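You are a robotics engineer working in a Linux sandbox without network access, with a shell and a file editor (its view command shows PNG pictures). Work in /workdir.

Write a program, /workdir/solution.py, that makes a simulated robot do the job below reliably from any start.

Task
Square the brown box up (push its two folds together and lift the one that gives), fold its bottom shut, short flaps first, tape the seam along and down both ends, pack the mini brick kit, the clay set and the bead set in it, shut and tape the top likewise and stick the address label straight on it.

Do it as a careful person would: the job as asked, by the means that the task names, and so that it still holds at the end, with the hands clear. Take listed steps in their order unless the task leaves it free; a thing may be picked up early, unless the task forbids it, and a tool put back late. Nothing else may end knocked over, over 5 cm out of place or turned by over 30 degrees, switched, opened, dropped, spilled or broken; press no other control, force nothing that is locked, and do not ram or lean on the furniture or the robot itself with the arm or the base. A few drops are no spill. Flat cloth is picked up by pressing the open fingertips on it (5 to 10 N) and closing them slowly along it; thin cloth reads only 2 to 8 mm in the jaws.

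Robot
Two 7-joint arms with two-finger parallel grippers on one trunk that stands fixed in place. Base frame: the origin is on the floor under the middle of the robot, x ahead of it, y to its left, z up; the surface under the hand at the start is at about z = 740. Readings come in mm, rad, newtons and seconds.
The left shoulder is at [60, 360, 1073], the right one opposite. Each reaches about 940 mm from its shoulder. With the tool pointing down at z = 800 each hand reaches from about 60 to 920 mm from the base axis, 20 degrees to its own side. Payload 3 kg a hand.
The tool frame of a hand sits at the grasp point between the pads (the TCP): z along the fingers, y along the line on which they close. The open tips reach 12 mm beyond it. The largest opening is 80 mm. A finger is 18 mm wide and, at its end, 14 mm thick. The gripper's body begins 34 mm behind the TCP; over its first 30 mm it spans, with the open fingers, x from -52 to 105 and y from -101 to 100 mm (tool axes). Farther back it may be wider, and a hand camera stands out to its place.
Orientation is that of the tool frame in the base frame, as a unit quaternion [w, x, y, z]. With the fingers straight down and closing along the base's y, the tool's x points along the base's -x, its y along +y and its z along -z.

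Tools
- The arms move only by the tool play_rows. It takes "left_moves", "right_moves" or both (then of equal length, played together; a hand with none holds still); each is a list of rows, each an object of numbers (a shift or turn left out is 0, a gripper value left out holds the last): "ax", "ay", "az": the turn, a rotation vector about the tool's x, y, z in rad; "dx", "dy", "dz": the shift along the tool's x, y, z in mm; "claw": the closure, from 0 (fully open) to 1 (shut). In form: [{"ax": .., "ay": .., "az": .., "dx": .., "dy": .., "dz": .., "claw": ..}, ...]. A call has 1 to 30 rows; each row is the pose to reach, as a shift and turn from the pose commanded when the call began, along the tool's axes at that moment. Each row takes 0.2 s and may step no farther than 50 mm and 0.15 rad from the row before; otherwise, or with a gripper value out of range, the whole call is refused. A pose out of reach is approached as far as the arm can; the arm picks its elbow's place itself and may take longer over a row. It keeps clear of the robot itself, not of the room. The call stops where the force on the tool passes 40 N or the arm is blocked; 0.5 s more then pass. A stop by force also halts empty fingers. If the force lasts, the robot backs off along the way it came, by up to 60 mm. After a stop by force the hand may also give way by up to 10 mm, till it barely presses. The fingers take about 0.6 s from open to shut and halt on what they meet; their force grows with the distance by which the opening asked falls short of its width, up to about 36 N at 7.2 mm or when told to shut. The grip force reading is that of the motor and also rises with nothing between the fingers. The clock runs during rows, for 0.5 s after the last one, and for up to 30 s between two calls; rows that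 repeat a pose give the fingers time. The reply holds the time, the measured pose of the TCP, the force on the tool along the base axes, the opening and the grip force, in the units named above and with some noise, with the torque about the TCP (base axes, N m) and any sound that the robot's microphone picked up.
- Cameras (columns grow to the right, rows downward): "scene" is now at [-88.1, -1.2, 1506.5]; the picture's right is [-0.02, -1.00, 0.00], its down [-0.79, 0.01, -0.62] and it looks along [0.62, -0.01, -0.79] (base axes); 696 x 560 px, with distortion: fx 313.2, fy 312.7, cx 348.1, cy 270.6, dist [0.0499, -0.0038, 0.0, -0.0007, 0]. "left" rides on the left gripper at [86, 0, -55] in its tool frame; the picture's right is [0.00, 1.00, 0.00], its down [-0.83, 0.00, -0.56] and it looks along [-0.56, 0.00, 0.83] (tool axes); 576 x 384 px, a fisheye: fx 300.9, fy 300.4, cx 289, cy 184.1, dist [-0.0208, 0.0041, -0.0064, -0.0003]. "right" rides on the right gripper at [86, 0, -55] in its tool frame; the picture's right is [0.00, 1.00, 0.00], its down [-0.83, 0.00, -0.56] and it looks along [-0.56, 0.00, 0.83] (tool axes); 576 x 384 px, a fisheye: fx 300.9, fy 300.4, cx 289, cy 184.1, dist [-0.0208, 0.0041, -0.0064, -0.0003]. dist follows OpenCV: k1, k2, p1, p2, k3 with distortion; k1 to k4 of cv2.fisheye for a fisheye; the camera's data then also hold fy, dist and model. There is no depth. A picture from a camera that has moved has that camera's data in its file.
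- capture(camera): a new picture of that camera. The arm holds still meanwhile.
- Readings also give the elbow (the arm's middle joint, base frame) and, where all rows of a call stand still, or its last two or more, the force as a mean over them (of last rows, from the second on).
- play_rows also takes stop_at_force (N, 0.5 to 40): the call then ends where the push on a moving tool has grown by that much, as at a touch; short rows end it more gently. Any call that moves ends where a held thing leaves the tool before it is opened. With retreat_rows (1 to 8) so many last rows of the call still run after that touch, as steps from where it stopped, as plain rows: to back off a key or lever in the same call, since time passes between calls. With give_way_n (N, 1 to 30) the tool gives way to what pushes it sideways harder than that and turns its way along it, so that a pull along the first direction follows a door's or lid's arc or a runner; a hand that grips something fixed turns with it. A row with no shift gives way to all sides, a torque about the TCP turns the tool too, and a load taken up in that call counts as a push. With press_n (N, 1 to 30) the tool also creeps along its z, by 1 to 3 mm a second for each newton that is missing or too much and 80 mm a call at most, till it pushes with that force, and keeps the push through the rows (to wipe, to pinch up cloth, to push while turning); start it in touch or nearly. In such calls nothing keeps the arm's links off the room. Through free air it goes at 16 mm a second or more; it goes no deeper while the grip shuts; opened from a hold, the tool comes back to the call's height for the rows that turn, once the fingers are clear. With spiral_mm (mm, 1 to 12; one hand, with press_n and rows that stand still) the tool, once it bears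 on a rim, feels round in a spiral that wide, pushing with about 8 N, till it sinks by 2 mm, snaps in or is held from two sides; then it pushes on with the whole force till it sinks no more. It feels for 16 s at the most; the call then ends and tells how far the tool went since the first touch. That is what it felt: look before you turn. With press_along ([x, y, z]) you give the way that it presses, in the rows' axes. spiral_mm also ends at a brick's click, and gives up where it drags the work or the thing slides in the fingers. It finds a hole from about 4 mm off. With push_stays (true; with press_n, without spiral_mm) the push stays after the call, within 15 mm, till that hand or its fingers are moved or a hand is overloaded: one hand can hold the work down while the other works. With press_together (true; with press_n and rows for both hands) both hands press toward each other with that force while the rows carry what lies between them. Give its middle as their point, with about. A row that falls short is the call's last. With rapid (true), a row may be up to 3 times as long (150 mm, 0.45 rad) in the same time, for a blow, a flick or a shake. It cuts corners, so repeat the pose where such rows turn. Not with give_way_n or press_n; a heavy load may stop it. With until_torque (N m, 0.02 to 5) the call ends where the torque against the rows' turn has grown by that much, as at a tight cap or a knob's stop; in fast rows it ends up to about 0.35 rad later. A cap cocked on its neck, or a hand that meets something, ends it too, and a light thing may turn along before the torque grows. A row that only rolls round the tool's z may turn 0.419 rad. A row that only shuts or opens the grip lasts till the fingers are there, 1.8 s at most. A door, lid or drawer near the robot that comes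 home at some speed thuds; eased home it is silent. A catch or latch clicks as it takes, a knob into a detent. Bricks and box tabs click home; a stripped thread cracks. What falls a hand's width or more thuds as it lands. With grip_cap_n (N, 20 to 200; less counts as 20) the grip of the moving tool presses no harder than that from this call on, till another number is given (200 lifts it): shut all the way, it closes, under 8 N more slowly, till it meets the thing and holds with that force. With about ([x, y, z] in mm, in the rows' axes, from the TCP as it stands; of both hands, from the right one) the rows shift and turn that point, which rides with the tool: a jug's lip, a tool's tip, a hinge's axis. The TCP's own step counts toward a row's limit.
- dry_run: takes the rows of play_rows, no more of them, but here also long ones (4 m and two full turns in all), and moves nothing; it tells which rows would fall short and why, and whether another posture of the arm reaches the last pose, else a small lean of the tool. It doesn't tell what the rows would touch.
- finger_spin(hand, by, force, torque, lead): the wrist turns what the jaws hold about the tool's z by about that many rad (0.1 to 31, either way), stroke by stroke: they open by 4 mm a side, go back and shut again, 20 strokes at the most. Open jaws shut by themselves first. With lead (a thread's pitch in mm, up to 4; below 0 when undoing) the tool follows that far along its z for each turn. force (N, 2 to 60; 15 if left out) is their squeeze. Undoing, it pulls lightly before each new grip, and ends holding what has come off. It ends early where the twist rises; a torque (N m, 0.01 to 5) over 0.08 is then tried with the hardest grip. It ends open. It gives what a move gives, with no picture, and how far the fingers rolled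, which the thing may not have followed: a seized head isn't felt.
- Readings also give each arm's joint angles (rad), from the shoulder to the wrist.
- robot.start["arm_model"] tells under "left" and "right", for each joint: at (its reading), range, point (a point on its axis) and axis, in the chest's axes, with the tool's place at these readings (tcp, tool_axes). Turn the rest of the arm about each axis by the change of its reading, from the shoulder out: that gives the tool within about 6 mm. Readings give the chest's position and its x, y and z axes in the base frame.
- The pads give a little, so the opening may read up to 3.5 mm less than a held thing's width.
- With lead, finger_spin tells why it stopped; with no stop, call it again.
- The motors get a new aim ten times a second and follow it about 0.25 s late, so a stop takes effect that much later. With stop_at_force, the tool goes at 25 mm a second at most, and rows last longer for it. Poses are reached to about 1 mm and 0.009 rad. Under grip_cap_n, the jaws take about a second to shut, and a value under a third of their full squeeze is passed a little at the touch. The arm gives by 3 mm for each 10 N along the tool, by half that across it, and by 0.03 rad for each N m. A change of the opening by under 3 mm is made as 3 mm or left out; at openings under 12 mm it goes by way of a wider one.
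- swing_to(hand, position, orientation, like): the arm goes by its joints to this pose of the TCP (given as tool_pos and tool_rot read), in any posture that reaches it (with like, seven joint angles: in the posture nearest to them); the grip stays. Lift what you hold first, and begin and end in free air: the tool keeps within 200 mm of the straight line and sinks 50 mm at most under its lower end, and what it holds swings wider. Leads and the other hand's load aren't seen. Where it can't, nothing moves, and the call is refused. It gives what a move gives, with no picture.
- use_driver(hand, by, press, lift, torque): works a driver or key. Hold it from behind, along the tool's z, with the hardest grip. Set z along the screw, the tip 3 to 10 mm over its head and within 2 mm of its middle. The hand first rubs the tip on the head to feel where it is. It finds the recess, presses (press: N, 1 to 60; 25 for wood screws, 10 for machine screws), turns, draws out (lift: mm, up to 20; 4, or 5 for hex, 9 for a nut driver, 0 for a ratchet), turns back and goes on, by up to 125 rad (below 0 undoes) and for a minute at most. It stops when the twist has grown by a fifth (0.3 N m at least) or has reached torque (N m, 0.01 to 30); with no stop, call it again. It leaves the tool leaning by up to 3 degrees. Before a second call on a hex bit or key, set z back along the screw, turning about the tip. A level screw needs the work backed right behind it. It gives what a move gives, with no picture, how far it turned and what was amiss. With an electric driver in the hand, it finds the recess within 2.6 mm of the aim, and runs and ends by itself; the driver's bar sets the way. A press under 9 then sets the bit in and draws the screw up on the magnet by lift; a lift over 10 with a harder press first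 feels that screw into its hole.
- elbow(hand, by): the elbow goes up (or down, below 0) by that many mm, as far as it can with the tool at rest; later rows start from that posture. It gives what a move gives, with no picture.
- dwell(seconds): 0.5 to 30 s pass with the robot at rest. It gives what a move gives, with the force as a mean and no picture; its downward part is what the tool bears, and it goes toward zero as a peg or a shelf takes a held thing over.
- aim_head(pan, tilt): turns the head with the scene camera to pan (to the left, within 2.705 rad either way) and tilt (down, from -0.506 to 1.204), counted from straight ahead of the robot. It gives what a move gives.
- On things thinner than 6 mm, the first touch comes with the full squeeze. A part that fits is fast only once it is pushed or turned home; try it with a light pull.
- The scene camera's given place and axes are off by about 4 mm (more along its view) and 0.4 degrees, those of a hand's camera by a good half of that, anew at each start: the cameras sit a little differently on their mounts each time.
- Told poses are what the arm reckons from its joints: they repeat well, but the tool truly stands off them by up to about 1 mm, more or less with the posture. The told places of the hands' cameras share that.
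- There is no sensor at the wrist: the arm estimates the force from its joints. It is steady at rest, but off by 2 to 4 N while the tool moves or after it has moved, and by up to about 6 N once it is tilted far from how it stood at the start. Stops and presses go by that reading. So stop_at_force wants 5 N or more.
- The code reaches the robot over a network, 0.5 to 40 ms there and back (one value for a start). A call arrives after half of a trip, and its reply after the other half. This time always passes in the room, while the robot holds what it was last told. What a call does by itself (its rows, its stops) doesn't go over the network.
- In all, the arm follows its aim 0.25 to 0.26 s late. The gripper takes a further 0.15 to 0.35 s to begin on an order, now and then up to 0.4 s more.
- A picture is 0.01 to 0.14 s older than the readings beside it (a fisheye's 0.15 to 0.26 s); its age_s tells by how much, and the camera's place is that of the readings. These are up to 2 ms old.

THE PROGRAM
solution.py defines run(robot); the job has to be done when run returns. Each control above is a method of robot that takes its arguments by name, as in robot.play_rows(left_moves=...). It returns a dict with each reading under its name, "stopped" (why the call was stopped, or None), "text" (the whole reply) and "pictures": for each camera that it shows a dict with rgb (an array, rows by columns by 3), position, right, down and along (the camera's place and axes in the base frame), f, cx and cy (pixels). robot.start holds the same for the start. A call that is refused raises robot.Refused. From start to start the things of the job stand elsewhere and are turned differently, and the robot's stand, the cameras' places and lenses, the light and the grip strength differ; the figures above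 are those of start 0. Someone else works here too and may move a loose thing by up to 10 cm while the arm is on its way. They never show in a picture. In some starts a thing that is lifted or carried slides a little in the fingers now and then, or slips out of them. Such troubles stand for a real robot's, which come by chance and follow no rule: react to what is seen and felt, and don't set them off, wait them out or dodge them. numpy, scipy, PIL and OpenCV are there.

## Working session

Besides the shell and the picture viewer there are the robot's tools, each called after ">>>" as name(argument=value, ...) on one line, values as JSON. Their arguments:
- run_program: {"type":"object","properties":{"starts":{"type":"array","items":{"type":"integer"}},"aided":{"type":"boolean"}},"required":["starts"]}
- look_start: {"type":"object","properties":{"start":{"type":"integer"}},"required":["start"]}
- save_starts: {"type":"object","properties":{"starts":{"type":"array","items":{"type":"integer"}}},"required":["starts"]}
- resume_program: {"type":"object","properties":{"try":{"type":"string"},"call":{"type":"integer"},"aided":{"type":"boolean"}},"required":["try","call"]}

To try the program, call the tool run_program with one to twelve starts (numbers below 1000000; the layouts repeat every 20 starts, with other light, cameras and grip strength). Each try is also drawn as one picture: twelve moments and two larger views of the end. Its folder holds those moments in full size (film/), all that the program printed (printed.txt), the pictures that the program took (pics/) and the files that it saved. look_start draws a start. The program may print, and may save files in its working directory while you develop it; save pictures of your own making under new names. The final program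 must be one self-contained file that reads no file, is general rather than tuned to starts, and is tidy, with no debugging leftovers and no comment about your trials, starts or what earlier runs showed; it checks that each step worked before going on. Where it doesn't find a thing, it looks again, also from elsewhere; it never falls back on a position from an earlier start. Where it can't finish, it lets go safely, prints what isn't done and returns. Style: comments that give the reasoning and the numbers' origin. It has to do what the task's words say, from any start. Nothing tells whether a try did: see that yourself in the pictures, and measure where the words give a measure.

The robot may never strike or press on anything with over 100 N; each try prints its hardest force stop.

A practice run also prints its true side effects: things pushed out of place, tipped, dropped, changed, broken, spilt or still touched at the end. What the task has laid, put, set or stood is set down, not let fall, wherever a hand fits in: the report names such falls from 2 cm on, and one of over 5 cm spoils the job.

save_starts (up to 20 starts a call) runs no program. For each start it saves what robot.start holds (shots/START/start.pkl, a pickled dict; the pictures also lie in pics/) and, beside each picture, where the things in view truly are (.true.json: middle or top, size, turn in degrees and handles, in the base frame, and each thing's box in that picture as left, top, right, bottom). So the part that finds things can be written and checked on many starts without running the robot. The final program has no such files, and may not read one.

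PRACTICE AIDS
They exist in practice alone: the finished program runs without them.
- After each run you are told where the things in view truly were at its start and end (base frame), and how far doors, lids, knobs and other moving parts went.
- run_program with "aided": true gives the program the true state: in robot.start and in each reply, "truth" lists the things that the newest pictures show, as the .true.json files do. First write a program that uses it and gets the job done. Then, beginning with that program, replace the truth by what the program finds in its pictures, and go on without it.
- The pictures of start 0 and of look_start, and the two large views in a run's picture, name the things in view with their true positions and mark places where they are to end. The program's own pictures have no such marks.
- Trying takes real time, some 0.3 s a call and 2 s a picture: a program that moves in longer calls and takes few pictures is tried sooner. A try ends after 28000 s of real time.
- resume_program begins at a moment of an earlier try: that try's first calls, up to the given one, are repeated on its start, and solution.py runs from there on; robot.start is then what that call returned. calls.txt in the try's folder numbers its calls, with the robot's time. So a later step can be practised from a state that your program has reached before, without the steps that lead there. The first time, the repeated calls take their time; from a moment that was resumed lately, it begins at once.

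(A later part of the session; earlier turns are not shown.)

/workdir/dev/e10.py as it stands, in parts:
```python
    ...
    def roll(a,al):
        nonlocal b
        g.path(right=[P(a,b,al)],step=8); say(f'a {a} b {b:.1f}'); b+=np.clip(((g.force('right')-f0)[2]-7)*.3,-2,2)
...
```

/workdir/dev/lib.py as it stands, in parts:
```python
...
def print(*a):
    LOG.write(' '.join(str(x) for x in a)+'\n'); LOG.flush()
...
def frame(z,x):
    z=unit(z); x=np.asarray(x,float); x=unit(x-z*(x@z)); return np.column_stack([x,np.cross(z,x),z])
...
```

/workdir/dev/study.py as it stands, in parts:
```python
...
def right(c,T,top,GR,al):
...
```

View /workdir/m.png

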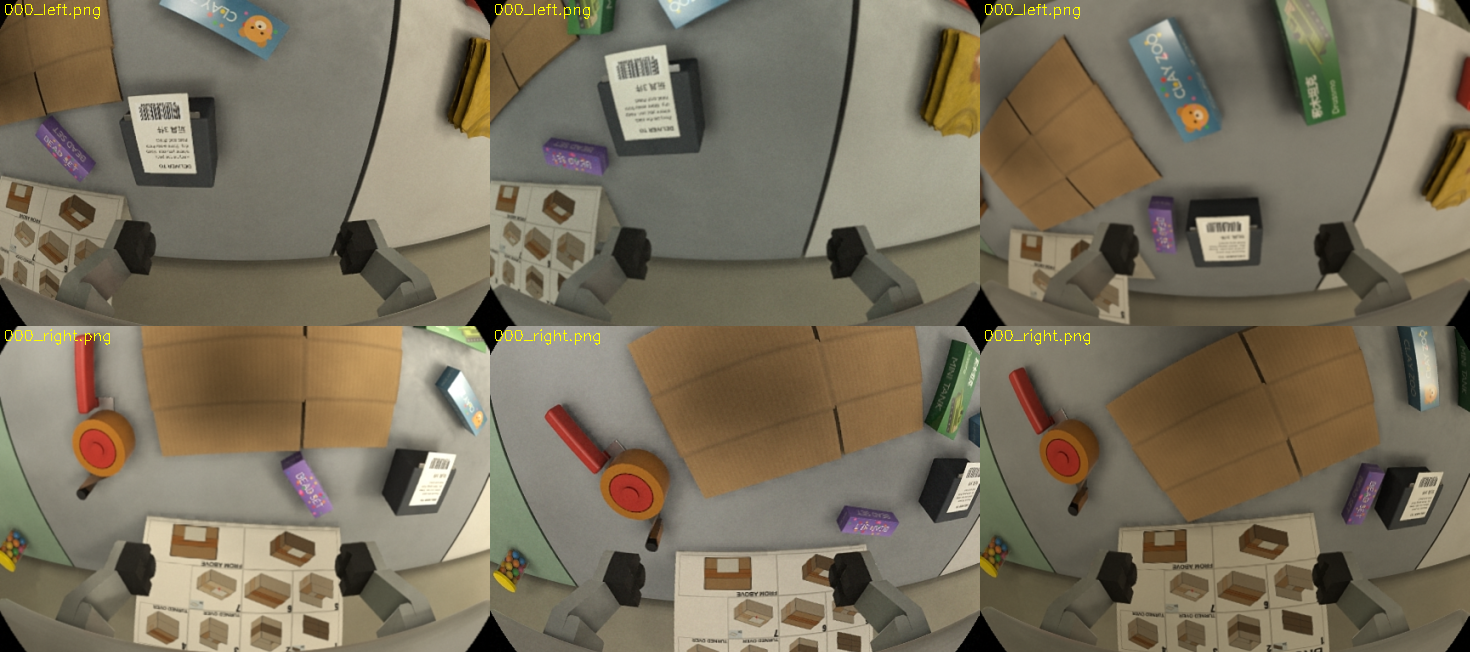

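```bash
mkdir -p /workdir/src && cd /workdir/src && cat > 1_geometry.py <<'EOF'
"""Square, close, tape, pack and label a cardboard box with two arms.

Lengths are mm, angles degrees (joints rad), forces N, all in the base frame.  A pose is a pair
(position, rotation matrix).  A place is (x, y, yaw) on the table.
"""
import itertools
import math

import cv2
import numpy as np
from scipy.spatial.transform import Rotation

X, Y, Z = np.eye(3)
HANDS = ("left", "right")
TABLE = 740.0


class Trouble(Exception):
    """A step did not work and cannot be mended."""


# ---------------------------------------------------------------------------------- geometry
def vec(*parts):
    return np.array(parts, float)


def norm(v):
    return float(np.linalg.norm(v))


def unit(v):
    return np.asarray(v, float) / norm(v)


def cosd(angle):
    return math.cos(math.radians(angle))


def sind(angle):
    return math.sin(math.radians(angle))


def wrap(angle, period=360):
    return (angle + period / 2) % period - period / 2


def heading(yaw):
    return vec(cosd(yaw), sind(yaw), 0)


def yaw_of(v):
    return math.degrees(math.atan2(v[1], v[0]))


def turn(axis, angle):
    return Rotation.from_rotvec(unit(axis) * math.radians(angle)).as_matrix()


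def rotvec(R):
    return Rotation.from_matrix(R).as_rotvec()


def lean(toward, angle=0.0):
    """Fingers down, tipped by `angle` toward a level direction; the camera is on the other side."""
    z = toward * sind(angle) - Z * cosd(angle)
    x = -toward * cosd(angle) - Z * sind(angle)
    return np.column_stack([x, np.cross(z, x), z])


def put(point, R, spot):
    """The pose with orientation R in which `spot` (tool axes) is at `point`."""
    return point - R @ spot, R


def blend(a, b, share):
    return (a[0] + (b[0] - a[0]) * share,
            a[1] @ Rotation.from_rotvec(rotvec(a[1].T @ b[1]) * share).as_matrix())


def steps_between(a, b, shift, swing):
    return max(1, math.ceil(norm(b[0] - a[0]) / shift - 1e-6),
               math.ceil(norm(rotvec(a[1].T @ b[1])) / swing - 1e-6))


def subdivide(poses, shift, swing):
    out = [poses[0]]
    for a, b in zip(poses, poses[1:]):
        n = steps_between(a, b, shift, swing)
        out += [blend(a, b, (k + 1) / n) for k in range(n)]
    return out


def brick(xs, ys, zs):
    """The corners of an axis-parallel block."""
    return np.array(list(itertools.product(xs, ys, zs)), float)


def drum(x, y, radius, zs):
    """Corners that stand for an upright cylinder."""
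    return np.array([(x + radius * cosd(a), y + radius * sind(a), z)
                     for a in range(0, 360, 15) for z in zs])


def placed(parts, place):
    """Parts given about a point on the table, moved to `place`."""
    R = turn(Z, place[2])
    return [part @ R.T + (place[0], place[1], TABLE) for part in parts]


EOF
cat > 2_arms.py <<'EOF'
# ---------------------------------------------------------------------------------- the arms
# Balls (x, y, z, radius; tool axes) that wrap the gripper's body, camera and wrist.
HAND_BALLS = np.array([(0, 70, -70, 38), (0, -70, -70, 38), (0, 0, -70, 46), (90, 0, -65, 22),
                       (0, 0, -125, 55), (0, 0, -175, 58)], float)


class Arm:
    """One arm's kinematics, for many postures at once.

    The robot follows rows with the least joint motion, so where a path takes the joints depends on
    the posture it starts from.  Playing the path here first shows which postures stay off the limits.
    """

    def __init__(self, start, hand):
        model = start["arm_model"][hand]
        chest, origin = np.array(start["chest axes"]).T, np.array(start["chest position"])
        self.zero = np.array(model["at"])
        self.low, self.high = np.array(model["range"]).T
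        self.points = np.array(model["point"]) @ chest.T + origin
        self.axes = np.array([unit(a) for a in model["axis"]]) @ chest.T
        self.tcp = chest @ model["tcp"] + origin
        self.tool = Rotation.from_matrix(chest @ np.array(model["tool_axes"]).T).as_matrix()
        self.cross = np.array([np.cross(np.eye(3), a) for a in self.axes])

    def forward(self, q):
        """TCP, tool axes, joint points and joint axes of the postures q."""
        angle = (q - self.zero)[..., None, None]
        turns = np.eye(3) + np.sin(angle) * self.cross + (1 - np.cos(angle)) * (self.cross @ self.cross)
        R = turns[:, 0]
        points, axes = [np.broadcast_to(self.points[0], (len(q), 3))], [R @ self.axes[0]]
        for j in range(1, 7):
            points.append(points[-1] + R @ (self.points[j] - self.points[j - 1]))
            axes.append(R @ self.axes[j])
            R = R @ turns[:, j]
        tcp = points[-1] + R @ (self.tcp - self.points[6])
        return tcp, R @ self.tool, np.stack(points, 1), np.stack(axes, 1)

    def approach(self, q, pose, damping=1e-4):
        """One least-motion step toward a pose; also the miss (m or rad) before that step."""
        tcp, R, points, axes = self.forward(q)
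        miss = np.c_[(pose[0] - tcp) / 1000, rotvec(pose[1] @ R.transpose(0, 2, 1))]
        jacobian_t = np.concatenate([np.cross(axes, tcp[:, None] - points) / 1000, axes], 2)
        gram = jacobian_t.transpose(0, 2, 1) @ jacobian_t + damping * np.eye(6)
        step = (jacobian_t @ np.linalg.solve(gram, miss[..., None]))[..., 0]
        step *= np.minimum(1, 0.5 / (np.abs(step).max(1, keepdims=True) + 1e-9))
        return np.clip(q + step, self.low, self.high), np.abs(miss).max(1)

    def postures(self, pose, tries=80):
        """A spread of the postures that reach a pose."""
        q = self.low + (self.high - self.low) * np.random.default_rng(0).uniform(0.1, 0.9, (tries, 7))
        for k in range(28):
            q, miss = self.approach(q, pose, 1e-2 if k < 18 else 1e-5)
        return q[miss < 1e-3]

    def follow(self, q, poses):
        """Plays a path from the postures q.  Gives each one's ease and its postures along the way.

        Ease is the least distance (rad) to a joint limit; it is cut where joints race (near a
        singularity), where the elbow hangs low over the table and where the path is not reached.
        """
        ease, trail = np.full(len(q), 0.5), []
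        for pose in subdivide(poses, 30, 0.1):
            before = q
            for _ in range(2):
                q, miss = self.approach(q, pose)
            room = np.minimum(q - self.low, self.high - q)
            room[:, 3] = np.minimum(room[:, 3], q[:, 3] - 0.4)  # the arm is straight at 0.47
            ease = np.minimum.reduce([ease, room.min(1), 0.75 - 1.5 * np.abs(q - before).max(1),
                                      1 - 50 * miss, (self.forward(q)[2][:, 3, 2] - 1000) / 200])
            trail.append(q)
        return ease, np.array(trail)

    def balls(self, q):
        """Centres (one row of them for each posture) and radii of balls that wrap the arm."""
        tcp, R, points, axes = self.forward(q)
        upper = [points[:, 1] + (points[:, 2] - points[:, 1]) * s for s in (0, 0.3, 0.6, 0.85)]
        fore = [points[:, 5] - axes[:, 4] * back for back in (320, 240, 160, 80, 0)]
        links = np.stack(upper + [points[:, 3]] + fore + [points[:, 6]], 1)
        hand = tcp[:, None] + np.einsum("nij,kj->nki", R, HAND_BALLS[:, :3])
        return np.concatenate([links, hand], 1), np.r_[[68] * 4, 80, [70] * 5, 62, HAND_BALLS[:, 3]]


def gap_between(a, b):
    """The least distance between two sets of balls (centres, radii)."""
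    spans = np.linalg.norm(a[0][..., :, None, :] - b[0][..., None, :, :], axis=-1)
    return (spans - a[1][:, None] - b[1]).min((-1, -2))


EOF
cat > 3_vision.py <<'EOF'
# ---------------------------------------------------------------------------------- seeing
# Hue, saturation and brightness ranges after dividing the picture by the table's grey.  The
# saturation bounds lie half-way between a thing's own and the table's, which puts outlines right.
COLOURS = {
    "brown": ((20, 44), (0.26, 0.60), (0.25, 9)),
    "green": ((85, 160), (0.22, 1), (0.2, 9)),
    "blue": ((185, 225), (0.16, 1), (0.35, 9)),
    "purple": ((250, 325), (0.16, 1), (0.25, 9)),
    "red": ((-16, 14), (0.45, 1), (0.3, 9)),
    "black": ((-20, 340), (0, 0.4), (0, 0.52)),
    "white": ((-20, 340), (0, 0.22), (1.28, 9)),
}


class View:
    """A picture redrawn as a pinhole camera's, so that straight edges are straight."""

    FOCAL, WIDTH, HEIGHT = 300.0, 840, 560

    def __init__(self, pic, balls, cast=None):
        self.eye = np.array(pic["position"], float)
        self.axes = np.array([pic["right"], pic["down"], pic["along"]], float)
        x, y = np.meshgrid((np.arange(self.WIDTH) - self.WIDTH / 2) / self.FOCAL,
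                           (np.arange(self.HEIGHT) - self.HEIGHT / 2) / self.FOCAL)
        column, row = self.distort(pic, x, y)
        rgb = cv2.remap(cv2.GaussianBlur(pic["rgb"].astype(np.float32), (0, 0), 0.6), column, row,
                        cv2.INTER_LINEAR)
        rows, columns = pic["rgb"].shape[:2]
        self.valid = (column > 1) & (column < columns - 2) & (row > 1) & (row < rows - 2)
        rays = (np.dstack([x, y, np.ones_like(x)]) @ self.axes).astype(np.float32)
        rays /= np.linalg.norm(rays, axis=2, keepdims=True)
        for centre, radius in zip(*balls):  # what the robot hides tells nothing
            distance = norm(centre - self.eye)
            if distance > radius:
                toward = unit(centre - self.eye).astype(np.float32)
                self.valid &= rays @ toward < math.sqrt(1 - (radius / distance) ** 2)
        ground = self.eye + rays * ((TABLE - self.eye[2]) / np.minimum(rays[..., 2:], -1e-3))
        self.near = (np.abs(ground[..., 0] - 560) < 400) & (np.abs(ground[..., 1] + 160) < 620)
        middle = self.valid & (np.abs(ground[..., 0] - 530) < 230) & (np.abs(ground[..., 1] + 150) < 400)
        self.grey = self.table_grey(rgb[middle][::7] + 1, cast)
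        self.hsv = cv2.cvtColor((rgb / self.grey).astype(np.float32), cv2.COLOR_RGB2HSV)
        self.hsv[..., 0] -= 360 * (self.hsv[..., 0] > 340)

    @staticmethod
    def distort(pic, x, y):
        k, r = pic["dist"], np.hypot(x, y) + 1e-9
        if pic["model"] == "fisheye":
            t = np.arctan(r)
            scale = t * np.polyval([k[3], k[2], k[1], k[0], 1], t * t) / r
            x, y = x * scale, y * scale
        else:
            scale = np.polyval([k[4], k[1], k[0], 1], r * r)
            x, y = (x * scale + 2 * k[2] * x * y + k[3] * (r * r + 2 * x * x),
                    y * scale + 2 * k[3] * x * y + k[2] * (r * r + 2 * y * y))
        return (pic["f"] * x + pic["cx"]).astype(np.float32), (pic["fy"] * y + pic["cy"]).astype(np.float32)

    @staticmethod
    def table_grey(samples, cast):
        """The table's colour: the median of the nearly grey samples.  A known cast is kept."""
        tint = np.log(samples / (1.0 if cast is None else cast))
        grey = samples[np.ptp(tint, axis=1) < (0.33 if cast is None else 0.15)]
        if len(grey) < 300:
            return vec(125, 120, 110) if cast is None else cast
        level = np.median(grey, 0)
        return level if cast is None else cast * level.sum() / cast.sum()

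    def pixels(self, points):
        d = (points - self.eye) @ self.axes.T
        return d[..., :2] / np.maximum(d[..., 2:], 15) * self.FOCAL + (self.WIDTH / 2, self.HEIGHT / 2)

    def at_height(self, pixels, z):
        rays = np.c_[(pixels - (self.WIDTH / 2, self.HEIGHT / 2)) / self.FOCAL, np.ones(len(pixels))] @ self.axes
        return self.eye + rays * (z - self.eye[2]) / np.minimum(rays[:, 2:], -1e-3)

    def mask(self, colour):
        low, high = np.array(COLOURS[colour], float).T
        return cv2.inRange(self.hsv, low, high) // 255 * self.valid.astype(np.uint8)

    def silhouette(self, parts):
        image = np.zeros(self.valid.shape, np.uint8)
        for part in parts:
            hull = cv2.convexHull(np.round(self.pixels(part) * 16).astype(np.int32))
            cv2.fillConvexPoly(image, hull, 1, shift=4)
        return image

    def blobs(self, mask, bridge):
        """The outlines of the patches of a mask that lie over the work table, the largest first."""
        mask = cv2.morphologyEx(mask * self.near, cv2.MORPH_OPEN, np.ones((2, 2), np.uint8), anchor=(0, 0))
        mask = cv2.morphologyEx(mask, cv2.MORPH_CLOSE, np.ones((bridge, bridge), np.uint8))
        found = cv2.findContours(mask, cv2.RETR_EXTERNAL, cv2.CHAIN_APPROX_SIMPLE)[0]
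        return sorted((c for c in found if cv2.contourArea(c) > 25), key=cv2.contourArea, reverse=True)


def sample(image, pixels):
    pixels = pixels.astype(np.float32)
    return cv2.remap(image.astype(np.float32), pixels[..., 0], pixels[..., 1], cv2.INTER_LINEAR)


def outline(view, parts):
    """Points on the outline of a set of convex parts: their weights on the corners, and outward normals."""
    weights, normals, first = [], [], 0
    count = sum(len(part) for part in parts)
    for part in parts:
        pixels = view.pixels(part)
        depth = np.maximum((part - view.eye) @ view.axes[2], 15)
        hull = cv2.convexHull(pixels.astype(np.float32), returnPoints=False)[:, 0]
        for a, b in zip(hull, np.roll(hull, -1)):
            edge = pixels[b] - pixels[a]
            n = min(60, round(norm(edge) / 4))
            if n and min(depth[a], depth[b]) > 15:
                share = (np.arange(n) + 0.5) / n
                w = np.zeros((n, count))
                w[:, first + a], w[:, first + b] = 1 - share, share
                weights.append(w)
                normals += [unit((edge[1], -edge[0]))] * n
        first += len(part)
    if not weights:
        return np.zeros((0, count)), np.zeros((0, 2))
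    weights, normals = np.vstack(weights), np.array(normals)
    pixels = view.pixels(weights @ np.vstack(parts))
    beyond = (pixels + 2.5 * normals)[None]
    free = (sample(view.silhouette(parts), beyond)[0] < 0.1) & (sample(view.valid, beyond)[0] > 0.9)
    return weights[free], normals[free]


def fit(views, masks, shape, guess, spread, reaches=(24, 16, 10, 6, 4, 4)):
    """Moves the parameters of shape(x) (convex parts) till its outline lies on the masks' edges.

    Across each point of the outline the mask is summed over a short line, which tells how far off the
    edge is.  `spread` is how far each parameter may plausibly be from the guess.  Gives the
    parameters, the share of the visible outline that lies on an edge, and their uncertainty.
    """
    guess, spread = np.array(guess, float), np.array(spread, float)
    x = guess.copy()
    for reach in reaches:
        parts = shape(x)
        corners = np.vstack(parts)
        nudged = [np.vstack(shape(x + 0.1 * step)) for step in np.eye(len(x))]
        gram, pull = np.diag(spread ** -2), (guess - x) / spread ** 2
        seen = agreed = 0
        for view, mask in zip(views, masks):
            weights, normals = outline(view, parts)
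            if not len(weights):
                continue
            pixels = view.pixels(weights @ corners)
            line = pixels[:, None] + normals[:, None] * np.arange(-reach, reach + 1)[:, None]
            profile, clear = sample(mask, line), sample(view.valid, line).min(1) > 0.9
            offset = profile.sum(1) - reach - 0.5
            edge = clear & (profile[:, 0] > 0.5) & (profile[:, -1] < 0.5)
            slope = np.column_stack([((view.pixels(weights @ c) - pixels) * normals).sum(1) for c in nudged]) * 10
            trust = 0.1 * edge / (1 + (offset / (0.3 * reach)) ** 2)  # neighbours err together: 3 px each
            gram += slope.T @ (slope * trust[:, None])
            pull += slope.T @ (offset * trust)
            seen += clear.sum()
            agreed += (edge & (np.abs(offset) < 2.5)).sum()
        x += np.linalg.solve(gram, pull)
    return x, agreed / (seen + 10), np.sqrt(np.diag(np.linalg.inv(gram)))


EOF
cat > ../dev/core.py <<'EOF'
import glob,json,pickle,sys,os
for f in sorted(glob.glob('/workdir/src/[1-9]_*.py')): exec(compile(open(f).read(),f,'exec'))
np.set_printoptions(suppress=True,precision=1,linewidth=200)
def load(f):
    f=f[:-4] if f.endswith('.png') else f
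    p=json.load(open(f+'.json')); p['rgb']=cv2.imread(f+'.png')[...,::-1].copy(); return p
def truths(n):
    T={}
    for f in glob.glob(f'/workdir/shots/{n}/pics/*.true.json'):
        for t in json.load(open(f))['things']: T[t['name']]=t
    return T
def tile(ims,cols):
    H=max(i.shape[0] for i in ims);W=max(i.shape[1] for i in ims)
    ims=[np.pad(i,((0,H-i.shape[0]+2),(0,W-i.shape[1]+2),(0,0))) for i in ims]
    while len(ims)%cols: ims.append(np.zeros_like(ims[0]))
    return np.vstack([np.hstack(ims[i:i+cols]) for i in range(0,len(ims),cols)])
def show(view,shapes=(),mask=None):
    h=view.hsv.copy(); h[...,0]%=360; im=np.clip(cv2.cvtColor(h,cv2.COLOR_HSV2BGR)*130,0,255).astype(np.uint8); im[~view.valid]//=3
    if mask is not None:
        cv2.drawContours(im,cv2.findContours(mask.astype(np.uint8),cv2.RETR_LIST,cv2.CHAIN_APPROX_NONE)[0],-1,(255,255,0),1)
    for parts in shapes:
        w,n=outline(view,parts)
        for p in view.pixels(w@np.vstack(parts)): cv2.circle(im,tuple(np.round(p*4).astype(int).tolist()),3,(0,255,255),-1,shift=2)
    return im
EOF
cd .. && python3 - <<'EOF'
exec(open('dev/core.py').read())
for n in range(20):
    T=truths(n)
    print(n,[(k.split()[-1],T[k]['centre'],T[k]['yaw'],T[k]['size']) for k in('box leaflet','red tape gun') if k in T])
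S=pickle.load(open('shots/3/start.pkl','rb')); print(S.keys()); print({k:v for k,v in S['pictures']['left'].items() if k!='rgb'})
EOF
```

```text
0 []
1 [('gun', [479.0, -546.0, 769.0], 10.0, [307.0, 125.0, 58.0])]
2 [('leaflet', [905.0, -122.0, 873.0], -78.0, [420.0, 193.0, 265.0]), ('gun', [535.0, -435.0, 769.0], 13.0, [307.0, 125.0, 58.0])]
3 [('gun', [554.0, -445.0, 769.0], -8.0, [307.0, 125.0, 58.0])]
4 [('gun', [679.0, -551.0, 769.0], 14.0, [307.0, 125.0, 58.0])]
5 []
6 [('leaflet', [819.0, -260.0, 873.0], -90.0, [420.0, 193.0, 265.0])]
7 [('leaflet', [869.0, -260.0, 873.0], -90.0, [420.0, 193.0, 265.0])]
8 [('gun', [634.0, -491.0, 769.0], 34.0, [307.0, 125.0, 58.0])]
9 [('leaflet', [880.0, -139.0, 873.0], -96.0, [420.0, 193.0, 265.0])]
10 [('leaflet', [904.0, -143.0, 873.0], -88.0, [420.0, 193.0, 265.0])]
11 [('leaflet', [895.0, -258.0, 873.0], -91.0, [420.0, 193.0, 265.0])]
12 [('leaflet', [881.0, -324.0, 873.0], -88.0, [420.0, 193.0, 265.0]), ('gun', [503.0, -622.0, 769.0], 32.0, [307.0, 125.0, 58.0])]
13 [('leaflet', [869.0, -160.0, 873.0], -90.0, [420.0, 193.0, 265.0])]
14 [('gun', [594.0, -440.0, 769.0], 19.0, [307.0, 125.0, 58.0])]
15 [('leaflet', [819.0, -160.0, 873.0], -90.0, [420.0, 193.0, 265.0])]
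16 [('leaflet', [901.0, -115.0, 873.0], -94.0, [420.0, 193.0, 265.0])]
17 [('gun', [605.0, -533.0, 769.0], 6.0, [307.0, 125.0, 58.0])]
18 [('leaflet', [841.0, -155.0, 873.0], -96.0, [420.0, 193.0, 265.0])]
19 [('gun', [582.0, -545.0, 769.0], 13.0, [307.0, 125.0, 58.0])]
dict_keys(['stopped', 'text', 'clock', 'left_tool_pos', 'left_tool_rot', 'left_ft_force', 'left_wrist_torque', 'left_grip_width', 'left_finger_force', 'left_joint angles', 'left_elbow', 'right_tool_pos', 'right_tool_rot', 'right_ft_force', 'right_wrist_torque', 'right_grip_width', 'right_finger_force', 'right_joint angles', 'right_elbow', 'chest position', 'chest axes', 'head pan, tilt', 'pictures', 'arm_model'])
{'position': array([ 483.5,  255.5, 1088.1]), 'right': array([0., 1., 0.]), 'down': array([ 0.8, -0. ,  0.6]), 'along': array([ 0.6, -0. , -0.8]), 'f': 300.9, 'cx': 289.0, 'cy': 184.1, 'fy': 300.4, 'dist': array([-0.,  0., -0., -0.]), 'model': 'fisheye', 'age_s': 0.204}
```

```bash
cd /workdir && cat > dev/cal.py <<'EOF'
exec(open('/workdir/dev/core.py').read())
def q2R(q): return Rotation.from_quat([q[1],q[2],q[3],q[0]]).as_matrix()
def startviews(n):
    S=pickle.load(open(f'/workdir/shots/{n}/start.pkl','rb')); arms={h:Arm(S,h) for h in HANDS}; out={}
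    for c,p in S['pictures'].items():
        C,Rr=[],[]
        for h in HANDS:
            q=np.array([S[h+'_joint angles']]); cs,rs=arms[h].balls(q)
            if c!=h: C+=list(cs[0]); Rr+=list(rs+8)
            pos,R=np.array(S[h+'_tool_pos']),q2R(S[h+'_tool_rot']); w=S[h+'_grip_width']/2
            for s in(1,-1):
                for b in((0,w+7,4,17),(0,w+13,-12,19),(0,w+17,-27,21)): C.append(pos+R@vec(0,s*b[1],b[2])); Rr.append(b[3])
            for y in range(-90,91,20): C.append(pos+R@vec(0,y,-63)); Rr.append(40)
        out[c]=View(p,(C,Rr))
    return out
if __name__=='__main__':
    ims=[]
    for n in(2,8,14,3,17):
        Vs=startviews(n); T=truths(n); g=T['red tape gun']; pl=(*g['centre'][:2],g['yaw'])
        def shape(x): return placed([brick((x[3],x[4]),(x[5],x[6]),(x[7],x[8])),drum(34,7.5,x[9],(x[10]-1,x[10]))],x[:3])
        vs=[Vs['right'],Vs['scene']]; ms=[v.mask('red') for v in vs]
        ms=[cv2.morphologyEx(m,cv2.MORPH_CLOSE,np.ones((3,3),np.uint8)) for m in ms]
        x,s,u=fit(vs,ms,shape,[*pl,-153,-28,-27,-7,12,46,35,56],[2,2,.5,10,10,5,5,5,5,10,3]); print(n,x-np.r_[pl,np.zeros(8)],round(s,2))
        if n in(2,8): ims.append(show(vs[0],[shape(x)],ms[0])[60:460,60:780])
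    for n in(2,9,13,15,16,18,6):
        Vs=startviews(n); T=truths(n); g=T['box leaflet']; pl=(*g['centre'][:2],g['yaw']+90)
        def shape(x): return placed([np.array([(x[3]+d*sind(x[4])+t,y,d*cosd(x[4])) for d in(0,x[5]) for y in(-210,210) for t in(0,2)])],x[:3])
        vs=list(Vs.values()); ms=[cv2.morphologyEx(v.mask('white')|v.mask('brown'),cv2.MORPH_CLOSE,np.ones((3,3),np.uint8)) for v in vs]
        x,s,u=fit(vs,ms,shape,[*pl,-96,27,297],[1,2,.5,20,10,20]); print(n,x-np.r_[pl,np.zeros(3)],round(s,2))
        if n in(9,15): ims.append(show(Vs['scene'],[shape(x)],Vs['scene'].mask('white'))[60:460,60:780])
    cv2.imwrite('/workdir/m.png',tile(ims,2))
EOF
time python3 dev/cal.py
```

```text
2 [   1.4    3.9   -0.1 -147.2  -26.4  -22.1   -3.7    9.7   42.7   36.4   52.6] 0.74
8 [   0.4    1.     0.  -155.5  -25.9  -26.5   -9.8   14.1   45.4   36.4   54.7] 0.89
14 [   1.5    1.3    0.1 -152.2  -24.6  -26.4  -10.    15.2   46.4   35.6   55. ] 0.82
3 [  -1.4    1.    -0.  -154.7  -27.4  -25.2   -9.1   13.6   45.7   35.5   52.8] 0.74
17 [   2.6    0.8    0.1 -151.7  -24.2  -27.3  -10.7   15.9   46.5   35.    57. ] 0.82
2 [  0.    0.2  -0.3 -88.6  26.5 279.9] 0.38
9 [ -0.   -2.2  -0.2 -87.   24.5 282.8] 0.48
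13 [  0.    0.    0.2 -89.6  19.  295.8] 0.57
15 [  0.   -3.2   0.1 -91.8  26.5 280. ] 0.57
16 [ -0.   -1.6  -0.3 -91.6  27.2 292.9] 0.74
18 [  0.    0.9   0.5 -87.7  22.6 274.7] 0.61
6 [ -0.    0.3   0.  -96.5  28.2 299.8] 0.6
real	0m2.557s
user	0m2.485s
sys	0m0.239s
```

View /workdir/m.png

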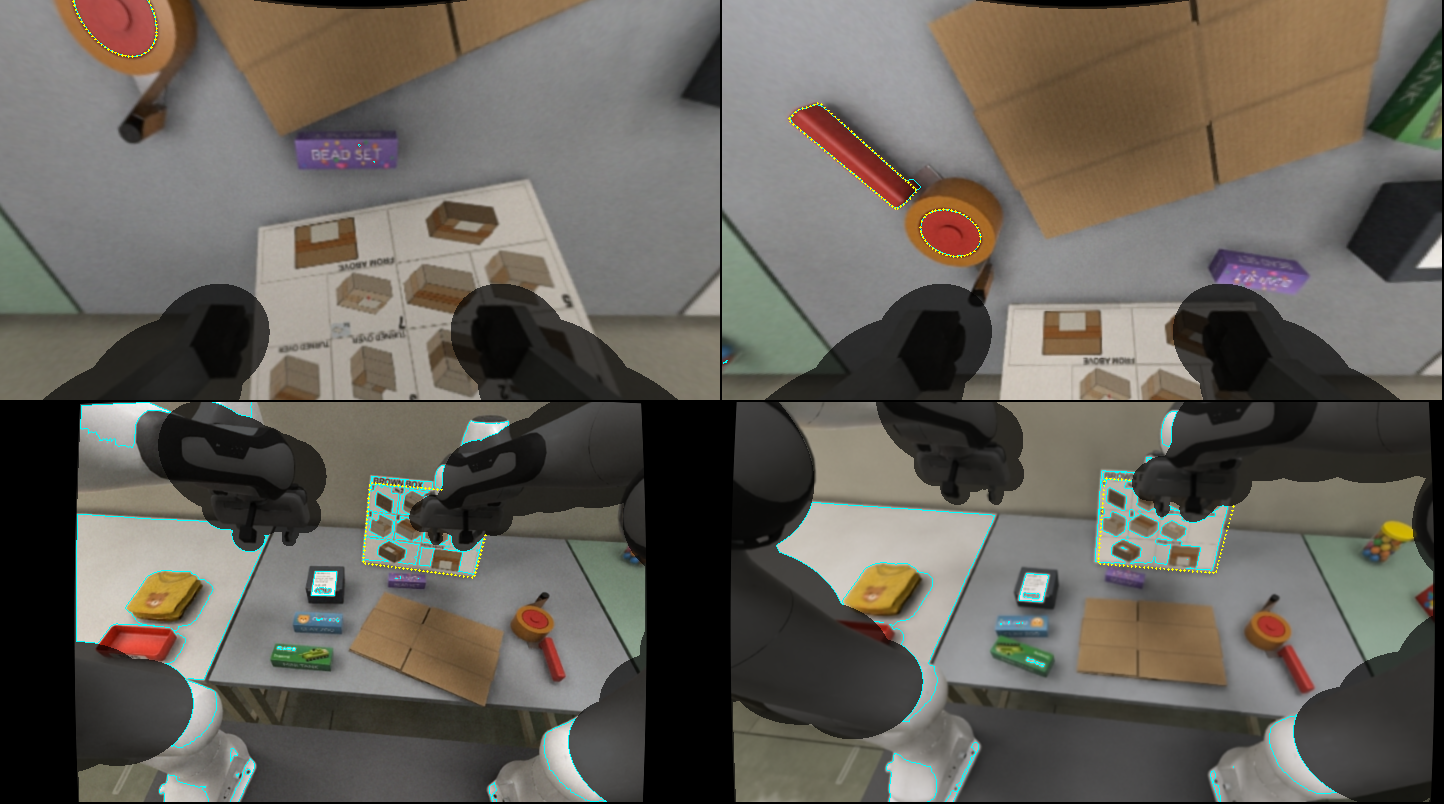

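```bash
cd /workdir && for r in 008 009 010 011; do echo "== $r"; python3 - <<EOF
import re
L=open('runs/${r}_start7/log.txt').read().split('\n')
o=[]
for l in L:
    if l.startswith('      box'):
        m=re.search(r'box (\[.*?\]).* lw=(-?\d+)',l); o[-1]+=f' {m.group(1)} lw={m.group(2)}' if m else ''
    elif l.startswith('[') and 't=' in l: o.append(re.sub(r' w[\d.]+|t=[\d.]+ ','',l))
print('\n'.join(o[:19] if '$r'!='008' else o[:9]))
EOF
done; python3 -c "
exec(open('dev/core.py').read())
print({tuple(truths(n)['brown box']['foot_top_z']) for n in range(20)})"
```

```text
== 008
[2] near | l p[470 -26 753] F[-0.7  0.1  0.8] | r p[ 470 -454  754] F[-0.2 -2.   0.9] [470.0, -155.0, 742.0] lw=2
[3] u -288.0 | l p[470 -26 753] F[-0.8  1.1  0.7] | r p[ 470 -453  754] F[-0.6 -3.9 -0.2] [470.0, -154.0, 742.0] lw=2
[4] u -286.5 | l p[470 -25 753] F[-1.6  3.2  1.5] | r p[ 470 -452  754] F[-0.9 -6.3 -0.7] [470.0, -153.0, 742.0] lw=2
[5] u -285.0 | l p[470 -24 753] F[-1.3  5.5  1.7] | r p[ 470 -451  754] F[-0.7 -7.4 -0.2] [470.0, -153.0, 742.0] lw=2
[6] u -283.5 | l p[470 -23 753] F[-1.   6.4  2.3] | r p[ 470 -451  754] F[ -0.6 -10.3  -0.7] [470.0, -152.0, 742.0] lw=2
[7] th 5 | l p[470 -23 753] F[-1.1  7.3  2. ] | r p[ 470 -450  762] F[-1.2 -9.2 -0.7] [470.0, -151.0, 744.0] lw=2
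[8] th 10 | l p[470 -22 753] F[-1.   9.6  2.9] | r p[ 471 -448  776] F[ 0.2 -9.6 -0.7] [471.0, -151.0, 748.0] lw=2
[9] th 20 | l p[471 -20 753] F[-1.6 13.8  4.8] | r p[ 470 -443  803] F[ -1.9 -19.6   1.1] [471.0, -148.0, 756.0] lw=2
== 009
[0] start | l p[470 -20 753] F[-1.6 13.8  4.8] | r p[ 470 -443  803] F[ -1.9 -19.6   1.1] [471.0, -148.0, 756.0] lw=2
[1]  | l p[471 -19 753] F[-2.  14.8  5.4] | r p[ 471 -443  804] F[ -3.2 -20.7   0.3] [471.0, -147.0, 756.0] lw=2
[2]  | l p[471 -19 753] F[-1.6 17.1  5.2] | r p[ 471 -442  803] F[ -2.1 -24.4   1.7] [471.0, -146.0, 756.0] lw=2
[3]  | l p[471 -18 753] F[-2.1 18.6  6.6] | r p[ 470 -441  803] F[ -1.7 -27.5   2.2] [471.0, -146.0, 756.0] lw=2
[4]  | l p[471 -17 753] F[-1.5 19.3  5.8] | r p[ 470 -441  803] F[  0.2 -27.6   2.4] [471.0, -145.0, 756.0] lw=2
[5]  | l p[471 -16 753] F[-2.  21.7  7.3] | r p[ 471 -440  803] F[ -1.1 -31.1   3.6] [471.0, -144.0, 756.0] lw=2
[6]  | l p[471 -16 753] F[-0.1 23.4  6.7] | r p[ 471 -436  803] F[  0.  -21.4   4.3] [471.0, -146.0, 742.0] lw=19
[7]  | l p[471 -16 753] F[-0.4 23.2  6.4] | r p[ 471 -436  804] F[ -0.8 -24.8   5.7] [471.0, -146.0, 742.0] lw=19
[8]  | l p[471 -16 753] F[-0.3 23.8  6.6] | r p[ 471 -435  804] F[ -0.4 -29.2   7.2] [471.0, -145.0, 742.0] lw=19
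[9]  | l p[471 -16 754] F[-0.3 25.6  6.1] | r p[ 471 -435  804] F[ -0.8 -31.6   7.7] [471.0, -145.0, 742.0] lw=19
[10]  | l p[471 -15 754] F[-1.8 26.6  6.3] | r p[ 471 -433  804] F[ -1.7 -34.1   8.6] [472.0, -144.0, 742.0] lw=19
[11]  | l p[472 -14 753] F[-1.5 28.4  6.9] | r p[ 471 -433  804] F[ -1.9 -37.1   9.3] [472.0, -143.0, 742.0] lw=19
== 010
[0] start | l p[471 -16 753] F[-0.1 23.4  6.7] | r p[ 471 -436  803] F[  0.  -21.4   4.3] [471.0, -146.0, 742.0] lw=19
[1]  | l p[471 -20 753] F[-0.3 25.5  5.2] | r p[ 471 -439  802] F[  0.7 -24.3   5.5] [472.0, -148.0, 742.0] lw=18
[2] th 45 | l p[471 -18 753] F[0.  2.  1.6] | r p[ 472 -404  864] F[-1.9 -4.4  0.3] [472.0, -149.0, 742.0] lw=43
[3] left up | l p[458 -17 769] F[1.2 6.5 1.4] | r p[ 472 -404  865] F[-0.4 -6.2  3. ] [463.0, -151.0, 752.0] lw=49
[4] th 70 | l p[457 -18 768] F[ 0.8  2.5 -0.1] | r p[ 471 -338  904] F[-1.5 -4.4  1.9] [463.0, -153.0, 753.0] lw=77
[5] left up | l p[457 -13 768] F[2.  1.1 1.3] | r p[ 471 -324  908] F[-1.6 -3.7 -0.4] [462.0, -148.0, 753.0] lw=80
[6] th 90 | l p[457 -13 768] F[1.1 1.6 0.1] | r p[ 471 -281  913] F[-1.3 -5.   0.9] [464.0, -156.0, 752.0] lw=98
[9] back 80 | l p[457 -13 769] F[0.3 0.5 1.1] | r p[ 471 -310  911] F[-0.6 -0.5 -0.9] [466.0, -148.0, 743.0] lw=80
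[11] back 70 | l p[457 -13 769] F[0.1 0.3 1.2] | r p[ 471 -339  903] F[-1.  -1.1 -0.3] [467.0, -144.0, 743.0] lw=67
[13] back 55 | l p[457 -13 769] F[1.  0.8 1. ] | r p[ 471 -378  883] F[-1.2  0.6  0.2] [467.0, -139.0, 742.0] lw=51
[15] back 40 | l p[457 -14 769] F[0.9 0.8 1. ] | r p[ 471 -411  853] F[-1.3 -0.1  0.4] [467.0, -138.0, 742.0] lw=29
[17] 10 s | l p[457 -14 769] F[0.9 0.8 1. ] | r p[ 471 -411  853] F[-1.3  0.1  0.4] [467.0, -138.0, 742.0] lw=29
== 011
[0] start | l p[457 -13 768] F[1.1 1.6 0.1] | r p[ 471 -281  913] F[-1.3 -5.   0.9] [464.0, -156.0, 752.0] lw=98
[1]  | l p[457 -13 769] F[1.2 0.2 0.8] | r p[ 468 -286  905] F[-0.5 -2.   0.9] [465.0, -153.0, 742.0] lw=90
[2]  | l p[456 -12 768] F[0.3 2.2 2.1] | r p[ 468 -288  885] F[-1.3 -3.   2.5] [465.0, -151.0, 742.0] lw=89
[5] palm | l p[456 -12 768] F[0.2 2.  1.9] | r p[ 468 -287  882] F[-3.2 -3.3 11. ] [465.0, -152.0, 742.0] lw=90
[6] left away | l p[ 429  118 1051] F[-0.4 -0.5 -0.6] | r p[ 469 -287  882] F[-1.1 -1.9  9.1] [465.0, -152.0, 742.0] lw=90
[7] th 95 | l p[ 429  118 1051] F[-1.4 -1.1 -0.3] | r p[ 469 -272  881] F[-0.5 -2.7  4.4] [465.0, -152.0, 742.0] lw=96
[8] th 100 | l p[ 430  118 1051] F[-1.8 -0.4  0.8] | r p[ 468 -260  878] F[ 0.1 -2.2  3.4] [465.0, -151.0, 742.0] lw=102
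[9] th 105 | l p[ 430  118 1051] F[-1.7 -0.3  0.8] | r p[ 469 -247  878] F[ 0.8 -0.2  4.9] [465.0, -151.0, 742.0] lw=108
[10] th 110 | l p[ 429  118 1051] F[-1.8 -0.7  1.3] | r p[ 469 -235  877] F[-2.2  0.   6.3] [465.0, -151.0, 742.0] lw=113
[11] th 115 | l p[ 429  118 1051] F[-1.9 -0.7  1.3] | r p[ 469 -222  876] F[-1.3  0.9  5.6] [465.0, -151.0, 742.0] lw=119
[12] th 120 | l p[ 429  118 1051] F[-1.9 -0.7  1.3] | r p[ 469 -210  873] F[-0.8  1.   3.9] [465.0, -152.0, 742.0] lw=124
[13] th 125 | l p[ 430  118 1051] F[-2.1 -0.7  0.5] | r p[ 468 -197  869] F[-1.  -3.1  3. ] [465.0, -153.0, 742.0] lw=130
[14] th 130 | l p[ 430  118 1051] F[-2.3 -0.6 -0.5] | r p[ 469 -184  866] F[-1.  -2.9  4. ] [465.0, -152.0, 742.0] lw=135
[15] th 135 | l p[ 429  118 1051] F[-2.4 -0.6 -0.1] | r p[ 471 -171  867] F[-0.9 -8.8 22.2] [467.0, -139.0, 742.0] lw=135
[16] th 140 | l p[ 430  119 1051] F[ 0.9 -0.1  0.3] | r p[ 473 -162  868] F[ 1.3 -1.1  5.6] [467.0, -134.0, 742.0] lw=135
[18]  | l p[ 430  118 1051] F[-0.5 -2.6  0.5] | r p[ 472 -192  907] F[ 0.2 -1.   0.9] [467.0, -135.0, 742.0] lw=115
[20] free | l p[ 430  118 1051] F[-0.1 -2.3  0.7] | r p[ 472 -290  989] F[0.5 0.9 0.4] [467.0, -135.0, 742.0] lw=86
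{(740.0, 743.0)}
```

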